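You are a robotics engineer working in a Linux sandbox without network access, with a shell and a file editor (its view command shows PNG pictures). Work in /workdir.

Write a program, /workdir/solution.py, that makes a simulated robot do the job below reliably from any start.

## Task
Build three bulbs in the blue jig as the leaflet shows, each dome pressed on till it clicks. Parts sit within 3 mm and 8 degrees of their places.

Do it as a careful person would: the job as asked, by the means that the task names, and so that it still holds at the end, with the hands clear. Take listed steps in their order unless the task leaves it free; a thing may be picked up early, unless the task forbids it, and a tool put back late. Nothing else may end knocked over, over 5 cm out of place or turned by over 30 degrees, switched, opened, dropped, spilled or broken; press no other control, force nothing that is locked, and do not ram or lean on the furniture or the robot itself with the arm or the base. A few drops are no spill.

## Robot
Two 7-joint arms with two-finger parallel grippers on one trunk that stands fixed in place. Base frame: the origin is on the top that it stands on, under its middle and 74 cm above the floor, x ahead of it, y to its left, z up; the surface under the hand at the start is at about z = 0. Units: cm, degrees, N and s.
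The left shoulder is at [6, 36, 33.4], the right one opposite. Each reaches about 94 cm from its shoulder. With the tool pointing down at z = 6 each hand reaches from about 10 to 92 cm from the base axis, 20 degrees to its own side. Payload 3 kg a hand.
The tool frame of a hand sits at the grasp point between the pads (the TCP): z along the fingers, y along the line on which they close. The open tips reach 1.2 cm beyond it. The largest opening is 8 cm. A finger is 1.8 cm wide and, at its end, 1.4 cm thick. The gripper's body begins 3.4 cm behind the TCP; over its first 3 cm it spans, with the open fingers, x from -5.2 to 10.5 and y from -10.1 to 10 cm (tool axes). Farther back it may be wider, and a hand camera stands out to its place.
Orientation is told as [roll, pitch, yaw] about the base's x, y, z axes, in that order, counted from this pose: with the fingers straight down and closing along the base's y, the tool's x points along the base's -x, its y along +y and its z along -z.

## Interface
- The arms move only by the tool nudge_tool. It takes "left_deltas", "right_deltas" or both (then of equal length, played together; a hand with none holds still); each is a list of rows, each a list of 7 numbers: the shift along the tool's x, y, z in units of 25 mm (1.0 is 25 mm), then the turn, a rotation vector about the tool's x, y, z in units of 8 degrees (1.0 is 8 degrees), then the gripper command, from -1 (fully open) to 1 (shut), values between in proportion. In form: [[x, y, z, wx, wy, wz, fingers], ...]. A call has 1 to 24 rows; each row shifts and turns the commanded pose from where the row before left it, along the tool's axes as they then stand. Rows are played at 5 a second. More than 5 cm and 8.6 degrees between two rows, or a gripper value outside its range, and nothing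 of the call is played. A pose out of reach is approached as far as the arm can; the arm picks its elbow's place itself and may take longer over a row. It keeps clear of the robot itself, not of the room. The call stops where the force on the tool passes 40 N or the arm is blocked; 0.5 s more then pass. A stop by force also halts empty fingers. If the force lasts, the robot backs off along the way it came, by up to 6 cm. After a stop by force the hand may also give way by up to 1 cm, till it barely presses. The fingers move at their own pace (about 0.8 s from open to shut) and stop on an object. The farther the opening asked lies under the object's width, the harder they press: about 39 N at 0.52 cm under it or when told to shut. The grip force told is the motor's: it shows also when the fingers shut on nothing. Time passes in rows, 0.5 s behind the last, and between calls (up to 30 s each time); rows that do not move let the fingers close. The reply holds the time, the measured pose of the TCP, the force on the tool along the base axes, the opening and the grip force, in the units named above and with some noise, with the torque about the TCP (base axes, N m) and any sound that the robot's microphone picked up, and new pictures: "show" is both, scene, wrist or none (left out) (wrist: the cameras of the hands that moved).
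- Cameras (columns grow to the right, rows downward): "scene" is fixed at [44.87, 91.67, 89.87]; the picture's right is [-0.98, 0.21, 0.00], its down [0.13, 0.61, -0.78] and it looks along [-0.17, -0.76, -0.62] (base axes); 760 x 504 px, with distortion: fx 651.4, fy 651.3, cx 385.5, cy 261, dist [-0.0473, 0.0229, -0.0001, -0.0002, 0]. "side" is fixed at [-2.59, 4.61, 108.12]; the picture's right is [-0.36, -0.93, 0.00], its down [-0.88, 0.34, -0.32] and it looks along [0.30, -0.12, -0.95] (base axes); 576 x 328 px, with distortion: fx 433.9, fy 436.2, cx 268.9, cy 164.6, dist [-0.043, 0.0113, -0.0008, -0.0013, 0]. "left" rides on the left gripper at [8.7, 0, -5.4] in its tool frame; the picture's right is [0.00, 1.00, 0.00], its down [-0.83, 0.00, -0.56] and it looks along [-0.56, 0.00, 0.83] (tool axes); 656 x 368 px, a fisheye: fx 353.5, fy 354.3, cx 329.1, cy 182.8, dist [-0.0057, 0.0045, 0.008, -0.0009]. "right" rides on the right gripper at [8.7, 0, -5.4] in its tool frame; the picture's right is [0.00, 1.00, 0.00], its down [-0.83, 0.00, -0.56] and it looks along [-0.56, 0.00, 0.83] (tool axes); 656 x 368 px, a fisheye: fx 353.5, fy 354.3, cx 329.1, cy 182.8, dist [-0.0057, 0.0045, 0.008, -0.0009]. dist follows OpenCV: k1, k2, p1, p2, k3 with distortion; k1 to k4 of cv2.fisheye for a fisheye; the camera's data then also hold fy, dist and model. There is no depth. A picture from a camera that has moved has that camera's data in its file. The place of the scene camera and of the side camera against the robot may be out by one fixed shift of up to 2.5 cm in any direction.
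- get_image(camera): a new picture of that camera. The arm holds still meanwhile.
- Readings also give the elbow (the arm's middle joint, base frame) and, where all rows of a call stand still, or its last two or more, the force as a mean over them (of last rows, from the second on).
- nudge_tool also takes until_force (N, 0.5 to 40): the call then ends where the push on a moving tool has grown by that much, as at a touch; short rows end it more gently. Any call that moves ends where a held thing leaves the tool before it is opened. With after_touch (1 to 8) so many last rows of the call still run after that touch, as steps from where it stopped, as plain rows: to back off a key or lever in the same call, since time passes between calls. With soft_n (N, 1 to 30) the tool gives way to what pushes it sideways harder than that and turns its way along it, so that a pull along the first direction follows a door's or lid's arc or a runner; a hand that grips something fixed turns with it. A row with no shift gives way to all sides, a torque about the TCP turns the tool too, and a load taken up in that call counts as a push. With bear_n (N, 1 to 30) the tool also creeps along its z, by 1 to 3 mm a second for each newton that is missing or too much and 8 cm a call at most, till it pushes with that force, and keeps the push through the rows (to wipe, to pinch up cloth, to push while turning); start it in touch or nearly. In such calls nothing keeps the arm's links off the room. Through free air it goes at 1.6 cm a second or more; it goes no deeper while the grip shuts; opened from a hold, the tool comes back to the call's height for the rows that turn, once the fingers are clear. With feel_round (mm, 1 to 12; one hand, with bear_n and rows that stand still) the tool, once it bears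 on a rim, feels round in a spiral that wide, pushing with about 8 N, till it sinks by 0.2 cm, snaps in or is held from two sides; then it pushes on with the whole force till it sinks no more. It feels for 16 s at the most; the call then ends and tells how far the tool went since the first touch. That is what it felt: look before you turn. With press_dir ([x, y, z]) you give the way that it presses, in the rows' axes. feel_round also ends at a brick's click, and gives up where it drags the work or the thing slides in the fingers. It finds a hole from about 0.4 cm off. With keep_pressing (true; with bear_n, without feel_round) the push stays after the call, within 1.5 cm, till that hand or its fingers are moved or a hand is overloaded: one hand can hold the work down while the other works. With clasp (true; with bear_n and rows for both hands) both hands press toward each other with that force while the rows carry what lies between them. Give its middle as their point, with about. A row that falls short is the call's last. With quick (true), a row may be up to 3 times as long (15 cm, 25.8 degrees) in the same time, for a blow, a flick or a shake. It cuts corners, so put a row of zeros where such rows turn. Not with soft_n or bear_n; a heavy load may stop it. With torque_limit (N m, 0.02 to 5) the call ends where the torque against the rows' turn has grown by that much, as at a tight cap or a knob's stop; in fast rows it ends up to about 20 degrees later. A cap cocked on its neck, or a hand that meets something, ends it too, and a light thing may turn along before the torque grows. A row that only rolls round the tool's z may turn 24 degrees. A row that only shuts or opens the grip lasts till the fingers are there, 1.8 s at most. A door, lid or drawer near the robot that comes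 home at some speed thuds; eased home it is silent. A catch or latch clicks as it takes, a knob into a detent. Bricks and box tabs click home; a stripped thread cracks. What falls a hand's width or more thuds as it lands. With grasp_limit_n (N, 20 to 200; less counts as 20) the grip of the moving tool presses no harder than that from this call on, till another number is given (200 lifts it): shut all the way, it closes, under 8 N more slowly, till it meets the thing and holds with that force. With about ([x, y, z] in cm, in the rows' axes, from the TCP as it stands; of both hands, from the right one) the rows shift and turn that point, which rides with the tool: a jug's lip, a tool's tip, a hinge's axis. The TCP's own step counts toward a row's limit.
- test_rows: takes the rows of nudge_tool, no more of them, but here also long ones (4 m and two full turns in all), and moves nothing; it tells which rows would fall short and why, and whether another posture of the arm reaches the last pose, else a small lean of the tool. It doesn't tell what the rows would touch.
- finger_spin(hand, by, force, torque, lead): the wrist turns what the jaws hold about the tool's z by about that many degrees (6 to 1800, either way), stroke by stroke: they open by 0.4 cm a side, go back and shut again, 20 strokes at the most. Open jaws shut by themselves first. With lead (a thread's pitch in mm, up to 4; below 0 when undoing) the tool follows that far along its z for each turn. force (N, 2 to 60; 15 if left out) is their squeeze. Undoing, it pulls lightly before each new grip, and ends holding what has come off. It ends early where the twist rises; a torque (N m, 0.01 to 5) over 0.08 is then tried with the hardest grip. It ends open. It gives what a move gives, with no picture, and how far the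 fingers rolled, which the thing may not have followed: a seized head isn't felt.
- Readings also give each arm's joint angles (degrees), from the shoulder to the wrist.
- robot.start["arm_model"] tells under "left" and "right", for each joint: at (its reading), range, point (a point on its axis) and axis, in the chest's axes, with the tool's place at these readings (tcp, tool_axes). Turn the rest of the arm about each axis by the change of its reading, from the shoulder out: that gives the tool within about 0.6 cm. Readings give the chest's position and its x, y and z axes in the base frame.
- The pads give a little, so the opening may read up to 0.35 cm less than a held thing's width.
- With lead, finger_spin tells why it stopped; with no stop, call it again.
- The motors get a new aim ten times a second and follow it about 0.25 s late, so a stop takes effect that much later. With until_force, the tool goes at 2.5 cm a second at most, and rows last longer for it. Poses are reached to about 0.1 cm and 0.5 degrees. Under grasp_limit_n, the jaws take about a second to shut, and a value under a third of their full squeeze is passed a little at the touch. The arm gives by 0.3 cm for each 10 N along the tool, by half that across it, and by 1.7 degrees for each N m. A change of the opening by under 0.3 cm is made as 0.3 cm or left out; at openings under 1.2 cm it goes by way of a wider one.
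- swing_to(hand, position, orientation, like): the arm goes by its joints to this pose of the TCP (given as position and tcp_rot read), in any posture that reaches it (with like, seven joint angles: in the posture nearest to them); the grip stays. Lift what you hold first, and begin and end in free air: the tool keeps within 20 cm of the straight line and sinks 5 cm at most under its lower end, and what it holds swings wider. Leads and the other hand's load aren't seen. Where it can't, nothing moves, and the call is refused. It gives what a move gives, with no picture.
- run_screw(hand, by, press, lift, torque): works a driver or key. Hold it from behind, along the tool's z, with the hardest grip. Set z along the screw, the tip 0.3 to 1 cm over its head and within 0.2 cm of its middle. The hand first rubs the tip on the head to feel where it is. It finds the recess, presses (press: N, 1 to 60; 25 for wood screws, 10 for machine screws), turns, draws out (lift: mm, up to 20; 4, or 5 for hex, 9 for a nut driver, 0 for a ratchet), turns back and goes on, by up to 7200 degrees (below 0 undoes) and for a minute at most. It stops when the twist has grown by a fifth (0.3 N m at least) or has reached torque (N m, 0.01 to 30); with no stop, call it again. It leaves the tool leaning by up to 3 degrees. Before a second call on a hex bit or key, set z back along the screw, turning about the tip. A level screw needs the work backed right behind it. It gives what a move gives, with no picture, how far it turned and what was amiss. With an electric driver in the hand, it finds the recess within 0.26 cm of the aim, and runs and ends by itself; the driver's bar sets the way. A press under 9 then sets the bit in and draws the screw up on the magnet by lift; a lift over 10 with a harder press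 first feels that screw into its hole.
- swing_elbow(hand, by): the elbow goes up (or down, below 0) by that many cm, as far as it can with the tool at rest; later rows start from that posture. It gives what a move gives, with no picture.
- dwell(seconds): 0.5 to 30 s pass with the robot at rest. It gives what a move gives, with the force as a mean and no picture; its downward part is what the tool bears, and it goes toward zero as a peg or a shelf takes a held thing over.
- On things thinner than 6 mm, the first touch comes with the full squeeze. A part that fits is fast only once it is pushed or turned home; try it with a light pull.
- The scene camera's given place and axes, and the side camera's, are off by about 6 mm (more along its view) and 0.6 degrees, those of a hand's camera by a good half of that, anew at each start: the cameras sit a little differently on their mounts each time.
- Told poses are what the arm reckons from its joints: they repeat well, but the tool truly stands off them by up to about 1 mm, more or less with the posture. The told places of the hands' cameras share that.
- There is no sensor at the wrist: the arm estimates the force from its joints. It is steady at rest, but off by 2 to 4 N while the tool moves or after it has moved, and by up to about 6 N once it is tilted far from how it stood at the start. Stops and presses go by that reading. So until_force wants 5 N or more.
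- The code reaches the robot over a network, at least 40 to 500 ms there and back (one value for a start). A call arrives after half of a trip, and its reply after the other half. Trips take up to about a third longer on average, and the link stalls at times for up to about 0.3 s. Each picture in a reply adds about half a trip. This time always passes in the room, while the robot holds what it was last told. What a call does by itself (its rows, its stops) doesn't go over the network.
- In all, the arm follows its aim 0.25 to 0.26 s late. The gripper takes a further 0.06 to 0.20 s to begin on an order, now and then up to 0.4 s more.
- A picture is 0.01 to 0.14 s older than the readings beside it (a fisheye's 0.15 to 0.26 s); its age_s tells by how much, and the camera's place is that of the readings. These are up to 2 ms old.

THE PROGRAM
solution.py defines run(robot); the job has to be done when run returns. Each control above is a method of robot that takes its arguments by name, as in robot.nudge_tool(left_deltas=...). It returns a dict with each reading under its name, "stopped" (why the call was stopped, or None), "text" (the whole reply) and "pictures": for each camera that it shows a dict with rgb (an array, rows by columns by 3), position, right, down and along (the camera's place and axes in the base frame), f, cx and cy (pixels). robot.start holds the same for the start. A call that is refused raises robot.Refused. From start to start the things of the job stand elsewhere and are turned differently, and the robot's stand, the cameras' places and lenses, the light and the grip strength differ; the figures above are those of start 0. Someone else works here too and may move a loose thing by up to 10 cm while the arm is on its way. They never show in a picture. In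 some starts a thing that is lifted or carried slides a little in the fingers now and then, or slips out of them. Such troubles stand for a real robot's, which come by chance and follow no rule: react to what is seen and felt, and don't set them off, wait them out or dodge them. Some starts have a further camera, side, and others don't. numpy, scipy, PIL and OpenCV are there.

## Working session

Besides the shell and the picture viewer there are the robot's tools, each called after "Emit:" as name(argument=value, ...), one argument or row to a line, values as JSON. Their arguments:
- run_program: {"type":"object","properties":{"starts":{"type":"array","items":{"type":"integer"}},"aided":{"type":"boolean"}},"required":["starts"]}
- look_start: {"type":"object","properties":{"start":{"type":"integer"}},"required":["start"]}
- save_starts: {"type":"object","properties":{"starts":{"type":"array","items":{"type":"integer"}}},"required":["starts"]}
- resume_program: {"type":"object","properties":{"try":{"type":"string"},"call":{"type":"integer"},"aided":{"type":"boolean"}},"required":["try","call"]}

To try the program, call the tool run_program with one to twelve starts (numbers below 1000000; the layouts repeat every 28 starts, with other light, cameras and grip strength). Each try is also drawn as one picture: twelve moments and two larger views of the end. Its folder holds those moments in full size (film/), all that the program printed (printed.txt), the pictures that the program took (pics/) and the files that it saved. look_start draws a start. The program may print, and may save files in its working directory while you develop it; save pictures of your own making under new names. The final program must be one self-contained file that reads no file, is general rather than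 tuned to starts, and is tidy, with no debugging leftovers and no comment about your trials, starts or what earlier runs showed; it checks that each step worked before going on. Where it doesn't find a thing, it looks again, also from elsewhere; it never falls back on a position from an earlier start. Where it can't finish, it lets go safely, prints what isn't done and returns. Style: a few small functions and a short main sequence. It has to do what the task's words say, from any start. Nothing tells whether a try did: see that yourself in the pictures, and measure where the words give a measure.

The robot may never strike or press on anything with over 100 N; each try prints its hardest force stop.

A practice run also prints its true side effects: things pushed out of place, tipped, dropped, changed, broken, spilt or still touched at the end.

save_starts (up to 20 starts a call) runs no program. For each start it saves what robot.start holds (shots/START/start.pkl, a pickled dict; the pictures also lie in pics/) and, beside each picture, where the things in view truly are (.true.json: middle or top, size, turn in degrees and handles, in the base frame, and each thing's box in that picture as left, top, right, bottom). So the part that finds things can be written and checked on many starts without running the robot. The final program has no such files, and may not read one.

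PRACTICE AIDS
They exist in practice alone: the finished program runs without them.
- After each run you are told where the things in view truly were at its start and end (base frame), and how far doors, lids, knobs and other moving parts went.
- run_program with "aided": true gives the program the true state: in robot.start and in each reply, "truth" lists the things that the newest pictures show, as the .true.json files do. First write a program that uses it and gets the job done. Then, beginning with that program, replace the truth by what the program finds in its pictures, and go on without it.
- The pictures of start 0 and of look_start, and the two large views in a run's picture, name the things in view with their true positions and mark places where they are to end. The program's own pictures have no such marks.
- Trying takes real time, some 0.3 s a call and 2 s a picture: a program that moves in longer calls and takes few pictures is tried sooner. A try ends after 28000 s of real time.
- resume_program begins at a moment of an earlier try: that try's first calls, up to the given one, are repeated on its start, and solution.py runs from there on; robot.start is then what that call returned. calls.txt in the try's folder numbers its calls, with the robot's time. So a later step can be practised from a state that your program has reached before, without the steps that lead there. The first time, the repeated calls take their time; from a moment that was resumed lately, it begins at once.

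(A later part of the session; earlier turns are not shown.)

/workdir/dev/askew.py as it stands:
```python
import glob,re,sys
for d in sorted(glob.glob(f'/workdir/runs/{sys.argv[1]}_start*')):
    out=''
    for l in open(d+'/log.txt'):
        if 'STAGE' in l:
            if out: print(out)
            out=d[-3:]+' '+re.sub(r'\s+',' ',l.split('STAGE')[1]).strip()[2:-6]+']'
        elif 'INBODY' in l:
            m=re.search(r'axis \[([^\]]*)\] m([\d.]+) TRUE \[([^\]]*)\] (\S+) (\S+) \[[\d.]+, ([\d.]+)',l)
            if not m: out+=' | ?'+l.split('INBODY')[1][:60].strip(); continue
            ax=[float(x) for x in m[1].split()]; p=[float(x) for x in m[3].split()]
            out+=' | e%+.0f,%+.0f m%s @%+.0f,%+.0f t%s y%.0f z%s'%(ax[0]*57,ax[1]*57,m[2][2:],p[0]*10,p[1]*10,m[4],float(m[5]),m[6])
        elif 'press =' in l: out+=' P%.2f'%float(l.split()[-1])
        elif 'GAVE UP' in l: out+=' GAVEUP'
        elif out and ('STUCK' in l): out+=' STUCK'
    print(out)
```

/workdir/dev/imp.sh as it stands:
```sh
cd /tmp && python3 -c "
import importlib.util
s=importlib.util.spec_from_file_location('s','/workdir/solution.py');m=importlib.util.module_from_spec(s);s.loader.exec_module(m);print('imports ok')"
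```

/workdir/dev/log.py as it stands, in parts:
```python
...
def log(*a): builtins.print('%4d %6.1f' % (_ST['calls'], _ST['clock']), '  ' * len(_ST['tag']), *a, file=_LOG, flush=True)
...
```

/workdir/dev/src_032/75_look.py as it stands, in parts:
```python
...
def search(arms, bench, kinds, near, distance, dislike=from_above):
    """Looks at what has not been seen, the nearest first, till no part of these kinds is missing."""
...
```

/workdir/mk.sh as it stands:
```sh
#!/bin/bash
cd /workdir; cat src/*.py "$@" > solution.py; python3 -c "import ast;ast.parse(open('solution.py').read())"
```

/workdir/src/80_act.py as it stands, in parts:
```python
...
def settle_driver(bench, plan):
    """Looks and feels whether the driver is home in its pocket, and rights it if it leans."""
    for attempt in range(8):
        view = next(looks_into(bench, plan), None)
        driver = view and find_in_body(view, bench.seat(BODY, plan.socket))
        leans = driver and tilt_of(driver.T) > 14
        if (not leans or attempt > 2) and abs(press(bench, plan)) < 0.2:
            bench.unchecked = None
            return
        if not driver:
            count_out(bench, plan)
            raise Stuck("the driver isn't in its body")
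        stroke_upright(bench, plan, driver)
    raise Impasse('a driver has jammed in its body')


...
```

Emit:
run_program(
  starts=[252,253,255,259,261,262,266,269,274,277],
  aided=true,
)

```text
start 252: the program ran to its end; ended at 486 s after 306 calls; force stops 0; side effects: none; picture: runs/034_start252/film.png
truly, at the start (base frame, cm): bulb body middle [48.7, 8.7, 3.4], turned -147.0 degrees; bulb driver middle [7.5, 7.7, 1.5], turned -10.0 degrees; diode plate middle [20.6, -26.7, 0.7], turned -174.0 degrees; bulb body middle [22.2, 26.7, 4.0], turned 54.0 degrees; bulb driver middle [29.5, 19.6, 2.1], turned 80.0 degrees; diode plate middle [19.7, -49.1, 0.7], turned -68.0 degrees; bulb body middle [19.4, -9.3, 3.4], turned -141.0 degrees; bulb driver middle [25.8, 13.8, 2.1], turned 21.0 degrees; diode plate middle [15.1, -62.6, 0.7], turned 139.0 degrees; opal dome middle [33.4, -32.1, 2.1], turned -107.0 degrees; opal dome middle [42.2, -12.7, 2.1], turned -163.0 degrees; opal dome middle [34.9, -53.4, 2.1], turned -72.0 degrees; leaflet middle [59.6, -18.6, 13.3], turned -92.0 degrees
truly, at the end (base frame, cm): bulb body middle [29.2, -13.0, 4.6], turned -89.0 degrees; bulb driver middle [29.2, -21.8, 5.5], turned -92.0 degrees; diode plate middle [20.6, -26.7, 0.7], turned -174.0 degrees; bulb body middle [29.2, -21.8, 4.6], turned 88.0 degrees; bulb driver middle [29.2, -13.0, 5.5], turned -89.0 degrees; diode plate middle [19.7, -49.1, 0.7], turned -68.0 degrees; bulb body middle [29.2, -4.2, 4.6], turned -93.0 degrees; bulb driver middle [29.2, -4.2, 5.5], turned -93.0 degrees; diode plate middle [15.1, -62.6, 0.7], turned 139.0 degrees; opal dome middle [33.4, -32.1, 2.1], turned -107.0 degrees; opal dome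 middle [42.2, -12.7, 2.1], turned -163.0 degrees; opal dome middle [34.9, -53.4, 2.1], turned -72.0 degrees

start 253: the program ran to its end; ended at 849 s after 471 calls; force stops 0; side effects: none; picture: runs/034_start253/film.png
truly, at the start (base frame, cm): bulb body middle [18.4, 4.2, 3.4], turned -85.0 degrees; bulb driver middle [46.6, -21.0, 1.5], turned 167.0 degrees; diode plate middle [40.2, -25.3, 0.7], turned -142.0 degrees; bulb body middle [42.6, 3.5, 3.4], turned -177.0 degrees; bulb driver middle [9.1, 14.7, 1.5], turned -56.0 degrees; diode plate middle [20.0, -54.0, 0.7], turned -141.0 degrees; bulb body middle [26.6, 21.5, 3.4], turned 66.0 degrees; bulb driver middle [28.0, 6.6, 2.1], turned 98.0 degrees; diode plate middle [19.1, -32.5, 0.7], turned -147.0 degrees; opal dome middle [15.4, -23.4, 2.1], turned 173.0 degrees; opal dome middle [41.5, -41.4, 2.1], turned -128.0 degrees; opal dome middle [30.9, -41.4, 2.1], turned 59.0 degrees; leaflet middle [60.1, -16.6, 13.3], turned -86.0 degrees
truly, at the end (base frame, cm): bulb body middle [29.2, -14.2, 4.6], turned -92.0 degrees; bulb driver middle [29.2, -23.1, 5.5], turned -92.0 degrees; diode plate middle [40.2, -25.3, 0.7], turned -142.0 degrees; bulb body middle [29.2, -23.0, 4.6], turned 88.0 degrees; bulb driver middle [29.2, -31.8, 5.5], turned -89.0 degrees; diode plate middle [20.0, -54.0, 0.7], turned -141.0 degrees; bulb body middle [29.2, -31.8, 4.6], turned 91.0 degrees; bulb driver middle [29.2, -14.2, 5.5], turned -92.0 degrees; diode plate middle [14.1, -10.9, 0.7], turned 153.0 degrees; opal dome middle [15.4, -23.4, 2.1], turned 173.0 degrees; opal dome middle [41.5, -41.4, 2.1], turned -128.0 degrees; opal dome middle [30.9, -41.4, 2.1], turned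 59.0 degrees

start 255: the program ran to its end; ended at 564 s after 335 calls; force stops 0; side effects: none; picture: runs/034_start255/film.png
truly, at the start (base frame, cm): bulb body middle [28.5, 25.9, 4.0], turned 14.0 degrees; bulb driver middle [26.9, 40.4, 1.5], turned 130.0 degrees; diode plate middle [23.2, 3.9, 0.7], turned -101.0 degrees; bulb body middle [12.9, 0.5, 3.4], turned 83.0 degrees; bulb driver middle [41.3, 7.8, 1.5], turned 111.0 degrees; diode plate middle [14.8, -10.5, 0.7], turned -103.0 degrees; bulb body middle [46.4, 23.8, 3.4], turned -1.0 degrees; bulb driver middle [40.5, 33.7, 1.5], turned -28.0 degrees; diode plate middle [44.9, -17.3, 0.7], turned 164.0 degrees; opal dome middle [27.0, -22.8, 2.1], turned 172.0 degrees; opal dome middle [23.9, -49.5, 2.1], turned -53.0 degrees; opal dome middle [17.4, -23.4, 2.1], turned 172.0 degrees; leaflet middle [62.2, -12.6, 13.3], turned -90.0 degrees; scrap tray middle [32.2, 56.0, 1.5], turned -90.0 degrees
truly, at the end (base frame, cm): bulb body middle [29.2, 5.8, 4.6], turned 91.0 degrees; bulb driver middle [29.2, -3.0, 5.5], turned -92.0 degrees; diode plate middle [23.2, 3.9, 0.7], turned -101.0 degrees; bulb body middle [29.2, -3.0, 4.6], turned 90.0 degrees; bulb driver middle [29.2, -11.7, 5.5], turned -91.0 degrees; diode plate middle [14.8, -10.5, 0.7], turned -103.0 degrees; bulb body middle [29.2, -11.8, 4.6], turned -91.0 degrees; bulb driver middle [29.2, 5.9, 5.5], turned -89.0 degrees; diode plate middle [44.9, -17.3, 0.7], turned 164.0 degrees; opal dome middle [27.0, -22.8, 2.1], turned 172.0 degrees; opal dome middle [23.9, -49.5, 2.1], turned -53.0 degrees; opal dome middle [17.4, -23.4, 2.1], turned 172.0 degrees

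start 259: the program ran to its end; ended at 725 s after 421 calls; force stops 0; side effects: none; picture: runs/034_start259/film.png
truly, at the start (base frame, cm): bulb body middle [23.7, 14.7, 3.4], turned -107.0 degrees; bulb driver middle [42.9, 47.9, 1.5], turned -132.0 degrees; diode plate middle [35.4, -14.5, 0.7], turned 128.0 degrees; bulb body middle [36.6, 17.9, 3.4], turned 59.0 degrees; bulb driver middle [37.3, 9.4, 1.5], turned 29.0 degrees; diode plate middle [24.5, -25.4, 0.7], turned 106.0 degrees; bulb body middle [14.7, 25.2, 3.4], turned -92.0 degrees; bulb driver middle [45.2, 35.9, 1.5], turned 89.0 degrees; diode plate middle [12.3, 1.4, 0.7], turned 116.0 degrees; opal dome middle [22.7, -37.8, 2.1], turned -84.0 degrees; opal dome middle [42.9, -33.1, 2.1], turned -142.0 degrees; opal dome middle [37.8, -1.5, 2.1], turned -107.0 degrees; leaflet middle [58.2, -3.2, 13.3], turned -100.0 degrees; scrap tray middle [32.2, 66.0, 1.5], turned -90.0 degrees
truly, at the end (base frame, cm): bulb body middle [29.2, 7.0, 4.6], turned -91.0 degrees; bulb driver middle [29.2, 15.8, 5.5], turned -93.0 degrees; diode plate middle [35.4, -14.5, 0.7], turned 128.0 degrees; bulb body middle [29.2, 15.8, 4.6], turned 87.0 degrees; bulb driver middle [29.2, -1.9, 5.5], turned -90.0 degrees; diode plate middle [24.5, -25.4, 0.7], turned 106.0 degrees; bulb body middle [29.2, -1.8, 4.6], turned -90.0 degrees; bulb driver middle [29.2, 7.0, 5.7], turned -74.0 degrees; diode plate middle [12.3, 1.4, 0.7], turned 116.0 degrees; opal dome middle [22.7, -37.8, 2.1], turned -84.0 degrees; opal dome middle [42.9, -33.1, 2.1], turned -142.0 degrees; opal dome middle [37.8, -1.5, 2.1], turned -107.0 degrees

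start 261: the program ran to its end; ended at 667 s after 342 calls; force stops 0; side effects: none; picture: runs/034_start261/film.png
truly, at the start (base frame, cm): bulb body middle [44.8, 7.6, 3.4], turned -104.0 degrees; bulb driver middle [35.0, 30.8, 1.5], turned 151.0 degrees; diode plate middle [41.4, -22.7, 0.7], turned -106.0 degrees; bulb body middle [40.0, -7.8, 3.4], turned -98.0 degrees; bulb driver middle [32.1, 25.5, 2.1], turned -4.0 degrees; diode plate middle [26.3, -35.4, 0.7], turned -1.0 degrees; bulb body middle [15.3, 4.9, 3.4], turned 31.0 degrees; bulb driver middle [25.8, 35.0, 1.5], turned 11.0 degrees; diode plate middle [36.0, -63.6, 0.7], turned -83.0 degrees; opal dome middle [14.2, -9.3, 2.1], turned -154.0 degrees; opal dome middle [9.6, -20.4, 2.1], turned 157.0 degrees; opal dome middle [41.6, -40.6, 2.1], turned 143.0 degrees; leaflet middle [60.9, -7.6, 13.3], turned -90.0 degrees
truly, at the end (base frame, cm): bulb body middle [29.2, -21.8, 4.6], turned -89.0 degrees; bulb driver middle [29.2, -12.9, 5.5], turned -92.0 degrees; diode plate middle [41.4, -22.7, 0.7], turned -106.0 degrees; bulb body middle [29.2, -13.0, 4.6], turned -91.0 degrees; bulb driver middle [29.2, -4.2, 5.5], turned -90.0 degrees; diode plate middle [26.3, -35.4, 0.7], turned -1.0 degrees; bulb body middle [29.2, -4.2, 4.6], turned 90.0 degrees; bulb driver middle [29.2, -21.8, 5.5], turned -89.0 degrees; diode plate middle [36.0, -63.6, 0.7], turned -83.0 degrees; opal dome middle [14.2, -9.3, 2.1], turned -154.0 degrees; opal dome middle [9.6, -20.4, 2.1], turned 157.0 degrees; opal dome middle [41.6, -40.6, 2.1], turned 143.0 degrees

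start 262: the program ran to its end; ended at 648 s after 350 calls; force stops 0; side effects: none; picture: runs/034_start262/film.png
truly, at the start (base frame, cm): bulb body middle [17.5, -10.2, 3.4], turned 3.0 degrees; bulb driver middle [43.6, 5.7, 1.5], turned 56.0 degrees; diode plate middle [22.8, -19.0, 0.7], turned -47.0 degrees; bulb body middle [27.0, 21.1, 4.0], turned -87.0 degrees; bulb driver middle [32.7, 21.7, 2.1], turned -117.0 degrees; diode plate middle [12.4, -18.3, 0.7], turned 171.0 degrees; bulb body middle [49.6, 16.2, 3.4], turned 165.0 degrees; bulb driver middle [17.9, -4.0, 1.5], turned 155.0 degrees; diode plate middle [16.4, -43.7, 0.7], turned 109.0 degrees; opal dome middle [3.7, -20.5, 2.1], turned 165.0 degrees; opal dome middle [39.5, -26.5, 2.1], turned -164.0 degrees; opal dome middle [45.1, -42.0, 2.1], turned 44.0 degrees; leaflet middle [58.9, -13.2, 13.3], turned -90.0 degrees; scrap tray middle [32.2, 46.0, 1.5], turned -90.0 degrees
truly, at the end (base frame, cm): bulb body middle [29.2, -13.0, 4.6], turned 87.0 degrees; bulb driver middle [29.3, -13.0, 5.5], turned -93.0 degrees; diode plate middle [22.8, -19.0, 0.7], turned -47.0 degrees; bulb body middle [29.2, -4.2, 4.6], turned -88.0 degrees; bulb driver middle [29.2, -21.8, 5.4], turned -91.0 degrees; diode plate middle [12.4, -18.3, 0.7], turned 171.0 degrees; bulb body middle [29.2, -21.8, 4.6], turned 89.0 degrees; bulb driver middle [29.2, -4.2, 5.5], turned -88.0 degrees; diode plate middle [16.4, -43.7, 0.7], turned 109.0 degrees; opal dome middle [3.7, -20.5, 2.1], turned 165.0 degrees; opal dome middle [39.5, -26.5, 2.1], turned -164.0 degrees; opal dome middle [45.1, -42.0, 2.1], turned 44.0 degrees

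start 266: the program ran to its end; ended at 562 s after 332 calls; force stops 0; side effects: none; picture: runs/034_start266/film.png
truly, at the start (base frame, cm): bulb body middle [13.6, 10.5, 3.4], turned -155.0 degrees; bulb driver middle [35.2, 44.0, 1.5], turned -71.0 degrees; diode plate middle [11.7, 2.0, 0.7], turned -97.0 degrees; bulb body middle [26.7, 34.7, 4.0], turned 171.0 degrees; bulb driver middle [40.1, -8.0, 1.5], turned 145.0 degrees; diode plate middle [34.9, -20.9, 0.7], turned -27.0 degrees; bulb body middle [37.5, 17.7, 3.4], turned 179.0 degrees; bulb driver middle [39.9, -0.9, 1.5], turned -178.0 degrees; diode plate middle [16.0, -19.3, 0.7], turned 93.0 degrees; opal dome middle [7.4, -19.8, 2.1], turned -169.0 degrees; opal dome middle [9.9, -9.0, 2.1], turned -91.0 degrees; opal dome middle [33.4, -7.8, 2.1], turned 144.0 degrees; leaflet middle [54.2, 3.7, 13.3], turned -91.0 degrees; scrap tray middle [27.2, 61.0, 1.5], turned -90.0 degrees
truly, at the end (base frame, cm): bulb body middle [24.2, 10.8, 4.6], turned -89.0 degrees; bulb driver middle [24.2, -6.9, 5.5], turned -91.0 degrees; diode plate middle [37.1, 6.1, 0.7], turned 86.0 degrees; bulb body middle [24.2, 2.0, 4.6], turned 92.0 degrees; bulb driver middle [24.2, 2.1, 5.5], turned -88.0 degrees; diode plate middle [34.9, -20.9, 0.7], turned -27.0 degrees; bulb body middle [24.2, -6.8, 4.6], turned 89.0 degrees; bulb driver middle [24.2, 10.9, 5.5], turned -89.0 degrees; diode plate middle [16.0, -19.3, 0.7], turned 93.0 degrees; opal dome middle [7.4, -19.8, 2.1], turned -169.0 degrees; opal dome middle [9.9, -9.0, 2.1], turned -91.0 degrees; opal dome middle [33.4, -7.8, 2.1], turned 144.0 degrees; frosted lens middle [24.2, 88.0, 11.2], turned -90.0 degrees

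start 269: the program ran to its end; ended at 708 s after 334 calls; force stops 0; side effects: none; picture: runs/034_start269/film.png
truly, at the start (base frame, cm): bulb body middle [12.8, -1.1, 3.4], turned -117.0 degrees; bulb driver middle [16.7, 7.4, 1.5], turned 8.0 degrees; diode plate middle [12.6, -17.9, 0.7], turned 159.0 degrees; bulb body middle [34.3, 31.2, 2.0], turned 26.0 degrees; bulb driver middle [10.9, 14.1, 1.5], turned 10.0 degrees; diode plate middle [16.2, -9.8, 0.7], turned 167.0 degrees; bulb body middle [38.8, -2.3, 3.4], turned -133.0 degrees; bulb driver middle [13.4, 10.0, 1.5], turned -10.0 degrees; diode plate middle [19.0, -48.0, 0.7], turned -129.0 degrees; opal dome middle [39.0, -18.4, 2.1], turned -38.0 degrees; opal dome middle [38.8, -40.0, 2.1], turned 93.0 degrees; opal dome middle [52.2, -49.4, 2.1], turned 179.0 degrees; leaflet middle [61.5, -8.7, 13.3], turned -91.0 degrees; scrap tray middle [32.2, 46.0, 1.5], turned -90.0 degrees
truly, at the end (base frame, cm): bulb body middle [29.2, -4.2, 4.6], turned -90.0 degrees; bulb driver middle [29.2, -4.2, 5.5], turned -90.0 degrees; diode plate middle [12.6, -17.9, 0.7], turned 159.0 degrees; bulb body middle [29.2, -21.8, 4.6], turned -90.0 degrees; bulb driver middle [29.2, -21.8, 5.5], turned -90.0 degrees; diode plate middle [16.2, -9.8, 0.7], turned 167.0 degrees; bulb body middle [29.2, -13.0, 4.6], turned -90.0 degrees; bulb driver middle [29.2, -13.0, 5.5], turned -90.0 degrees; diode plate middle [19.0, -48.0, 0.7], turned -129.0 degrees; opal dome middle [39.0, -18.4, 2.1], turned -38.0 degrees; opal dome middle [38.8, -40.0, 2.1], turned 93.0 degrees; opal dome middle [52.2, -49.4, 2.1], turned 179.0 degrees

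start 274: the program ran to its end; ended at 607 s after 335 calls; force stops 0; side effects: none; picture: runs/034_start274/film.png
truly, at the start (base frame, cm): bulb body middle [43.7, 21.2, 3.4], turned -109.0 degrees; bulb driver middle [26.0, 20.7, 2.1], turned 126.0 degrees; diode plate middle [40.1, -18.5, 0.7], turned -35.0 degrees; bulb body middle [23.2, -15.1, 3.4], turned 78.0 degrees; bulb driver middle [22.7, 1.0, 1.5], turned 155.0 degrees; diode plate middle [28.7, -31.9, 0.7], turned -180.0 degrees; bulb body middle [23.6, 13.6, 4.0], turned -172.0 degrees; bulb driver middle [29.5, 13.2, 2.1], turned -40.0 degrees; diode plate middle [19.0, -63.1, 0.7], turned 133.0 degrees; opal dome middle [43.5, -35.8, 2.1], turned -88.0 degrees; opal dome middle [3.9, -51.1, 2.1], turned 3.0 degrees; opal dome middle [35.9, -49.4, 2.1], turned -145.0 degrees; leaflet middle [61.0, -13.5, 13.3], turned -87.0 degrees
truly, at the end (base frame, cm): bulb body middle [29.2, -21.8, 4.6], turned -90.0 degrees; bulb driver middle [29.2, -21.8, 5.5], turned -90.0 degrees; diode plate middle [40.1, -18.5, 0.7], turned -35.0 degrees; bulb body middle [29.2, -13.0, 4.6], turned 90.0 degrees; bulb driver middle [29.2, -13.0, 5.5], turned -90.0 degrees; diode plate middle [28.7, -31.9, 0.7], turned -180.0 degrees; bulb body middle [29.2, -4.2, 4.6], turned 89.0 degrees; bulb driver middle [29.2, -4.3, 5.5], turned -91.0 degrees; diode plate middle [19.0, -63.1, 0.7], turned 133.0 degrees; opal dome middle [43.5, -35.8, 2.1], turned -88.0 degrees; opal dome middle [3.9, -51.1, 2.1], turned 3.0 degrees; opal dome middle [35.9, -49.4, 2.1], turned -145.0 degrees

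start 277: the program ran to its end; ended at 640 s after 336 calls; force stops 0; side effects: none; picture: runs/034_start277/film.png
truly, at the start (base frame, cm): bulb body middle [42.6, 6.4, 3.4], turned -44.0 degrees; bulb driver middle [44.6, 14.9, 1.5], turned 13.0 degrees; diode plate middle [44.5, -40.6, 0.7], turned 63.0 degrees; bulb body middle [27.7, 21.8, 4.0], turned -75.0 degrees; bulb driver middle [13.8, -8.3, 1.5], turned -159.0 degrees; diode plate middle [37.9, -57.1, 0.7], turned -150.0 degrees; bulb body middle [28.1, 7.9, 4.0], turned -3.0 degrees; bulb driver middle [19.9, -3.2, 1.5], turned -171.0 degrees; diode plate middle [27.7, -36.8, 0.7], turned 146.0 degrees; opal dome middle [16.1, -21.5, 2.1], turned -81.0 degrees; opal dome middle [23.0, -60.2, 2.1], turned -152.0 degrees; opal dome middle [40.8, -15.3, 2.1], turned 160.0 degrees; leaflet middle [59.9, -12.9, 13.3], turned -95.0 degrees; scrap tray middle [32.2, 46.0, 1.5], turned -90.0 degrees
truly, at the end (base frame, cm): bulb body middle [29.2, -13.0, 4.6], turned -93.0 degrees; bulb driver middle [29.3, -13.0, 5.5], turned -93.0 degrees; diode plate middle [44.5, -40.6, 0.7], turned 63.0 degrees; bulb body middle [29.2, -21.8, 4.6], turned -91.0 degrees; bulb driver middle [29.2, -4.2, 5.5], turned -91.0 degrees; diode plate middle [37.9, -57.1, 0.7], turned -150.0 degrees; bulb body middle [29.2, -4.2, 4.6], turned -90.0 degrees; bulb driver middle [29.2, -21.8, 5.5], turned -91.0 degrees; diode plate middle [27.7, -36.8, 0.7], turned 146.0 degrees; opal dome middle [16.1, -21.5, 2.1], turned -81.0 degrees; opal dome middle [23.0, -60.2, 2.1], turned -152.0 degrees; opal dome middle [40.8, -15.3, 2.1], turned 160.0 degrees
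```

```bash
cd /workdir; python3 dev/askew.py 034 | cut -c1-420
```

```text
252 2.5 off [0.23 0.0] | e-33,+9 m91 @-5,-0 t41 y-108 z7.6 | e-34,+0 m95 @-7,+0 t39 y-93 z7.3 | e+9,-0 m84 @-0,-0 t0 y-93 z7.0 P-0.02
252 1.15 off [-0.02 -0.4] | e-1,+34 m94 @+0,+4 t38 y-90 z7.4 | e-1,+34 m94 @+0,+4 t37 y-89 z7.4 | e+0,+0 m86 @+0,-0 t0 y-89 z7.0 P-0.02
252 1.15 off [-0.39 -0.0] | e+26,-0 m98 @+6,-0 t28 y-91 z7.5 | e+0,+0 m87 @+0,-0 t0 y-92 z7.0 P-0.05
253 1.15 off [-0.04 -0.4] | e+0,+34 m94 @+0,+5 t40 y-90 z7.4 | e+0,+34 m94 @+0,+5 t38 y-89 z7.4 | e+0,+34 m94 @+0,+5 t37 y-91 z7.4 | e+9,-0 m85 @+0,-1 t0 y-92 z7.0 P-0.06
253 1.15 off [-0.03 0.5] | e-2,-40 m93 @-1,-4 t40 y-91 z7.4 | e-1,-34 m93 @-0,-5 t38 y-90 z7.4 | e-2,-40 m93 @-0,-5 t38 y-90 z7.4 | e-1,-34 m93 @-0,-5 t37 y-90 z7.4 P0.42 | e+0,+0 m86 @-0,+1 t0 y-92 z7.0 P-0.04
253 1.15 off [-0.43 0.1] | e+34,+1 m99 @+8,-0 t39 y-90 z7.3 | e+0,+0 m84 @+0,-0 t0 y-89 z7.0 P-0.03
255 1.15 off [0.04 0.4] | e-1,-34 m94 @-0,-4 t40 y-91 z7.4 | e-1,-34 m95 @-0,-5 t37 y-91 z7.4 | e+0,+0 m84 @-0,+1 t0 y-91 z7.0 P-0.09
255 1.15 off [-0.08 0.5] | e+1,-40 m93 @+0,-5 t40 y-85 z7.4 | e+1,-40 m95 @+0,-4 t39 y-87 z7.4 | e+1,-34 m95 @+0,-5 t37 y-89 z7.4 | e+0,+0 m87 @+0,+0 t0 y-89 z7.0 P-0.03
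255 1.15 off [-0.08 -0.5] | e-0,+34 m93 @+0,+5 t39 y-91 z7.4 | e-0,+34 m91 @+0,+5 t37 y-89 z7.5 | e+0,+0 m87 @+0,+0 t0 y-92 z7.0 P-0.07
259 1.15 off [-0.05 -0.4] | e-0,+40 m95 @-0,+2 t39 y-91 z7.4 | e-0,+34 m94 @-1,+4 t39 y-90 z7.4 | e-0,+34 m94 @-1,+4 t37 y-89 z7.4 | e+0,+0 m86 @-1,-2 t0 y-90 z7.0 P-0.02
259 2.5 off [0.28 0.2] | e+0,+0 m88 @+2,+2 t0 y-90 z8.0 P1.06 | e-30,-26 m84 @-1,-2 t90 y-79 z6.6 | e-30,-26 m84 @-1,-2 t89 y-79 z6.6 | e-33,-9 m84 @-1,-2 t89 y-81 z6.6 P-0.42 | e-30,-26 m84 @-1,-2 t89 y-80 z6.6 P-1.00 | e-30,-26 m85 @-1,-2 t89 y-77 z6.5 P-1.00 | e-30,-26 m85 @-1,-2 t89 y-76 z6.5 P-1.00 | e-30,-26 m85 @-1,-2 t89 y-75 z6.5 P-1.00 GAVEUP
259 1.15 off [-0.05 0.4] | e+0,-34 m94 @-0,-6 t37 y-90 z7.4 | e+0,+0 m86 @-0,-2 t0 y-93 z7.0 P0.01
261 1.15 off [0.34 0.1] | e-34,-0 m95 @-7,-0 t39 y-91 z7.3 | e+0,+0 m89 @-0,-0 t0 y-90 z7.0 P-0.07
261 1.15 off [-0. 0.4] | e-1,-40 m96 @+1,-4 t41 y-89 z7.4 | e-1,-34 m94 @+1,-5 t37 y-91 z7.4 | e+0,+0 m81 @+1,+1 t0 y-91 z7.0 P-0.07
261 1.15 off [0.17 0.3] | e+0,-34 m94 @+2,-4 t38 y-90 z7.4 | e+0,-34 m93 @+2,-5 t37 y-94 z7.5 | e+0,-34 m93 @+2,-5 t37 y-93 z7.4 | e+0,-34 m94 @+2,-5 t37 y-89 z7.4 P0.47 | e+0,-18 m88 @+2,-4 t21 y-89 z7.6 P0.62 | e+0,+0 m91 @+2,-0 t0 y-89 z7.0 P-0.01
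262 1.15 off [ 0.04 -0.] | e+0,+40 m95 @+1,+3 t41 y-90 z7.4 | e+0,+34 m94 @-0,+4 t37 y-89 z7.4 | e+0,+34 m95 @-0,+4 t37 y-89 z7.4 | e+0,+0 m86 @-0,-1 t0 y-88 z7.0 P-0.02
262 1.15 off [0.05 0.4] | e-1,-40 m95 @-0,-5 t40 y-91 z7.4 | e-1,-34 m95 @-0,-6 t38 y-92 z7.4 | e-1,-40 m95 @-0,-6 t38 y-92 z7.4 | e-1,-40 m94 @-0,-6 t38 y-93 z7.4 P0.44 | e-1,-40 m95 @-0,-6 t38 y-93 z7.4 P0.43 | e-1,-34 m95 @-1,-6 t37 y-91 z7.4 P0.44 | e+0,+0 m90 @-0,-1 t0 y-93 z7.0 P-0.03
262 1.15 off [0.3 0.2] | e-34,-1 m94 @-7,-1 t39 y-89 z7.3 | e+0,+0 m90 @+0,+0 t0 y-91 z7.0 P-0.01
266 1.15 off [-0.27 0.] | e+1,-34 m93 @+0,-6 t38 y-89 z7.4 | e+1,-34 m95 @+0,-6 t38 y-89 z7.4 | e+1,-34 m94 @+0,-6 t37 y-89 z7.4 | e+0,+0 m89 @+0,+0 t0 y-89 z7.0 P-0.02
266 1.15 off [-0.2 0.4] | e+1,-34 m95 @+1,-4 t38 y-90 z7.4 | e+1,-34 m94 @+1,-6 t37 y-89 z7.4 | e+0,+0 m89 @+1,+0 t0 y-89 z7.0 P-0.02
266 1.15 off [0.34 0.3] | e-32,-18 m93 @-5,-2 t40 y-91 z7.8 | e-9,-18 m92 @-2,-4 t23 y-88 z7.7 | e+0,+0 m85 @+1,-2 t0 y-91 z7.0 P-0.02
269 1.15 off [-0.47 0.0] | e+34,+1 m99 @+7,-0 t39 y-90 z7.3 | e+0,+0 m85 @-0,-0 t0 y-90 z7.0 P-0.04
269 1.15 off [-0.26 0.2] | e+0,+0 m88 @-0,-0 t0 y-90 z7.0 P-0.03
269 1.15 off [-0.08 -0.4] | e-1,+40 m94 @+0,+5 t40 y-88 z7.4 | e-1,+34 m94 @+0,+5 t38 y-90 z7.4 | e-1,+34 m93 @+0,+5 t38 y-92 z7.4 | e-1,+34 m95 @+0,+5 t37 y-90 z7.4 P0.43 | e+0,+0 m90 @+0,-0 t0 y-90 z7.0 P-0.03
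274 1.15 off [ 0.15 -0.5] | e+0,+40 m95 @+0,+4 t42 y-89 z7.4 | e+0,+40 m94 @+0,+6 t37 y-90 z7.4 | e+0,+0 m90 @+0,+0 t0 y-90 z7.0 P0.05
274 1.15 off [-0.04 0.] | e+1,-40 m94 @-0,-4 t39 y-90 z7.4 | e+1,-34 m95 @-0,-4 t37 y-90 z7.4 | e+0,-18 m91 @-0,-4 t20 y-90 z7.6 | e+0,+0 m90 @-0,-0 t0 y-91 z7.0 P-0.03
274 1.15 off [-0.02 -0.4] | e+0,+40 m94 @+0,+4 t41 y-92 z7.4 | e+0,+34 m94 @+0,+6 t37 y-90 z7.4 | e+0,+0 m88 @+0,+0 t0 y-90 z7.0 P0.03
277 1.15 off [ 0.04 -0.4] | e+0,+40 m95 @+0,+5 t41 y-91 z7.4 | e+0,+34 m93 @+0,+5 t37 y-92 z7.4 | e+0,+0 m88 @+0,-0 t0 y-91 z7.0 P-0.06
277 1.15 off [-0.07 -0.5] | e-1,+40 m94 @-0,+4 t40 y-89 z7.4 | e-1,+34 m94 @-0,+5 t37 y-91 z7.4 | e+0,+0 m88 @-0,-0 t0 y-91 z7.0 P-0.05
277 1.15 off [0.31 0.3] | e-32,-17 m94 @-6,-1 t43 y-85 z7.7 | e-32,-17 m93 @-6,-1 t45 y-85 z7.7 | e-32,-17 m92 @-6,-1 t45 y-85 z7.7 | e-34,+1 m95 @-7,-0 t39 y-91 z7.3 P0.25 | e+0,+0 m85 @+0,-0 t0 y-93 z7.0 P-0.05
```

```bash
cd /workdir; sed -i 's/for attempt in range(8):/for attempt in range(12):/' src/80_act.py; python3 - <<'EOF'
import glob,re
for f in sorted(glob.glob('runs/0[23]*/log.txt')):
    n=0; last=''
    L=open(f).read().split('\n')
    for i,l in enumerate(L):
        m=re.search(r' pick  <plan \w+ <(\w+)',l)
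        if m: n+=1; last=m[1]
        if re.search(r'!.*(left the tool|held thing|no longer)',l) or ('!' in l and 'thud' in l) :
            print(f[5:17],'pick#%d'%n,last,re.sub(r'\s+',' ',l)[:130])
EOF
```

```text
021_start109 pick#3 body  185 294.2 ! row 2 the held thing left the tool; the comman [ 29.24 -21.31 11.19] w 2.42 foot 4.81
021_start109 pick#10 plate  360 560.6 ! ght ha thing left the tool; the commanded pose thud [29.22 13.86 20.4 ] w 0.0 foot 18.75
022_start113 pick#9 body  220 479.8 ! row 3 the held thing left the tool; the comma [26.61 21.5 10.12] w 4.48 foot 3.73
022_start128 pick#5 body  184 371.6 ! row 3 the held thing left the tool; the comma [ 12.11 -12.88 10.15] w 4.45 foot 3.83
024_start138 pick#12 plate  314 566.7 ! row 6 the held thing left the tool; the comman [ 24.82 -34.98 10.34] w 0.0 foot 8.55
026_start170 pick#7 driver  221 349.1 ! ft han thing left the tool; the commanded pose thud [38.83 19.06 15.88] w 0.08 foot 12.15
026_start172 pick#5 body  150 275.9 ! row 3 the held thing left the tool; the comman [16.19 -9.4 10.14] w 4.27 foot 3.83
026_start172 pick#8 body  220 398.3 ! ght ha thing left the tool; the commanded pose [ 43.83 -50.74 10.18] w 3.39 foot 8.26
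026_start173 pick#4 body  150 275.3 ! row 3 the held thing left the tool; the comma [33.07 26.3 10.14] w 4.51 foot 3.81
026_start173 pick#4 body  152 277.4 ! row 1 the held thing left the tool; the comma [33.05 26.34 10.58] w 0.0 
027_start201 pick#3 body  196 381.7 ! row 6 the held thing left the tool; the comma [-4.79 19.12 11.39] w 4.45 foot 9.47
029_start184 pick#5 body  186 358.7 ! ght ha thing left the tool; the commanded pose [ 16.15 -11.64 15.73] w 3.7 foot 9.62
029_start188 pick#5 body  221 417.8 ! row 6 the held thing left the tool; the comma [26.43 22.63 10.15] w 0.45 foot 9.56
031_start213 pick#5 body  180 323.8 ! row 5 the held thing left the tool; the comman [ 29.34 -21.86 13.24] w 3.1 foot 6.87
032_start195 pick#11 plate  351 645.5 ! ght ha thing left the tool; the commanded pose [ 36.19 -52.01 20.27] w 0.0 foot 18.55
032_start197 pick#12 driver  374 637.1 ! row 3 the held thing left the tool; the comma [ 29.22 -32.01 13.29] w 0.09 foot 9.53
034_start253 pick#5 body  195 344.3 ! row 3 the held thing left the tool; the comma [ 46.11 -68.91 10.14] w 4.6 foot 3.83
034_start269 pick#1 body  74 160.0 ! row 3 the held thing left the tool; the comman [38.71 -2.19 10.17] w 4.08 foot 3.85
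```

```bash
cd /workdir; ./mk.sh dev/log.py && bash dev/imp.sh; cat dev/odd.py; cat dev/brief.py | head -30
```

```text
imports ok
"""Only the picks where something unusual happened. usage: odd.py RUN"""
import subprocess, sys, re
out = subprocess.run(['python3', '/workdir/dev/brief.py', *sys.argv[1:]], capture_output=True, text=True).stdout
head = ''
for l in out.splitlines():
    if l.startswith('=='): head = l[3:]; shifts = 0; continue
    shifts += ' sN ' in l
    rel = [abs(int(x)) for m in re.findall(r'REL\[([^\]]*)\]', l) for x in m.split()[:2] if x != 'nan']
    odd = '<' in l or 'drag' in l or 'recover' in l or len(re.findall('REL', l)) > 1 or max(rel, default=0) > 16 or 'THUD' in l or 'NOTE' in l or 'plan' in l or '?' in l or re.search(r' m0\.[0-4]', l) or re.search(r' t-?[4-9]( |$)', l[l.find('!'):][:14] if '!' in l else '') or 'Error' in l
    if odd and not l.startswith('end'): print(head[-3:], l[:230])
    if l.startswith('end'): print(head[-3:], l.split()[1], 'shifts', shifts)
"""One line per pick: what happened. usage: brief.py RUNPREFIX [start...]"""
import glob, sys, re
import numpy as np
for run in sorted(glob.glob(f'/workdir/runs/{sys.argv[1]}_*')):
    if len(sys.argv) > 2 and run.split('start')[1] not in sys.argv[2:]: continue
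    print('==', run[14:]); cur = ''
    for l in open(run + '/log.txt'):
        m = re.match(r'\s*(\d+)\s+([\d.]+)\s+(.*)', l)
        if not m: print(l.rstrip()[:150]); continue
        n, t, s = m.groups(); s = re.sub(r'\s+', ' ', s).replace('[ ', '[').replace(' ]', ']')
        vec = lambda key: ' '.join('%.0f' % (100 * float(x)) for x in re.search(key + r' \[([^\]]*)\]', s).group(1).split())
        if s.startswith('pick'):
            print(cur) if cur else 0
            g = re.search(r'<plan (\w+) <(\w+) \[([^\]]*)\].*cost([\d.]+) sock(\w+)', s); p = np.array(g[3].split(), float)
            cur = f'{n} {g[1][0]} {g[2]} ({p[0]:.0f},{p[1]:.0f}) s{g[5][0]} c{g[4]}'
        elif s.startswith('SEAT'): cur += ' REL[' + vec('REL') + ']' + ('?' if not np.array(vec('shift').split(), float).any() else '')
        elif s.startswith('HELD'): cur += ' ' + s.split()[2]
        elif s.startswith('!'): cur += ' !' + (s.split('foot ')[1] if 'foot' in s else 'z' + s.split(']')[0].split()[-1]) + ''.join(' ' + w.upper() for w in ('snap', 'thud', 'left the', 'blocked', 'passed') if w in s)
        elif s.startswith('press'): cur += ' p' + s.split()[2]
        elif s.startswith('pocket_turn'): cur += ' t' + s.split()[2].split('.')[0]
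        elif s.startswith('REFUSED'): cur += 'R' if cur.endswith('R') else ' R'
        elif s.startswith('STUCK'): cur += '' if cur.endswith(s[6:50] + '>') else ' <' + s[6:50] + '>'
        elif s.startswith('REFIT'): cur += ' REFIT-NO' * ('False' in s)
        elif s.startswith('real'): cur += f'\nend {t}s ' + re.sub(r'\.\d+', '', s)
        elif s.split()[0] in ('search', 'put_aside', 'recover', 'NO', 'NOTE', 'drag'): cur += ' ' + (s[5:] if s.startswith('NOTE') else s.split()[0])
    print(cur)
```

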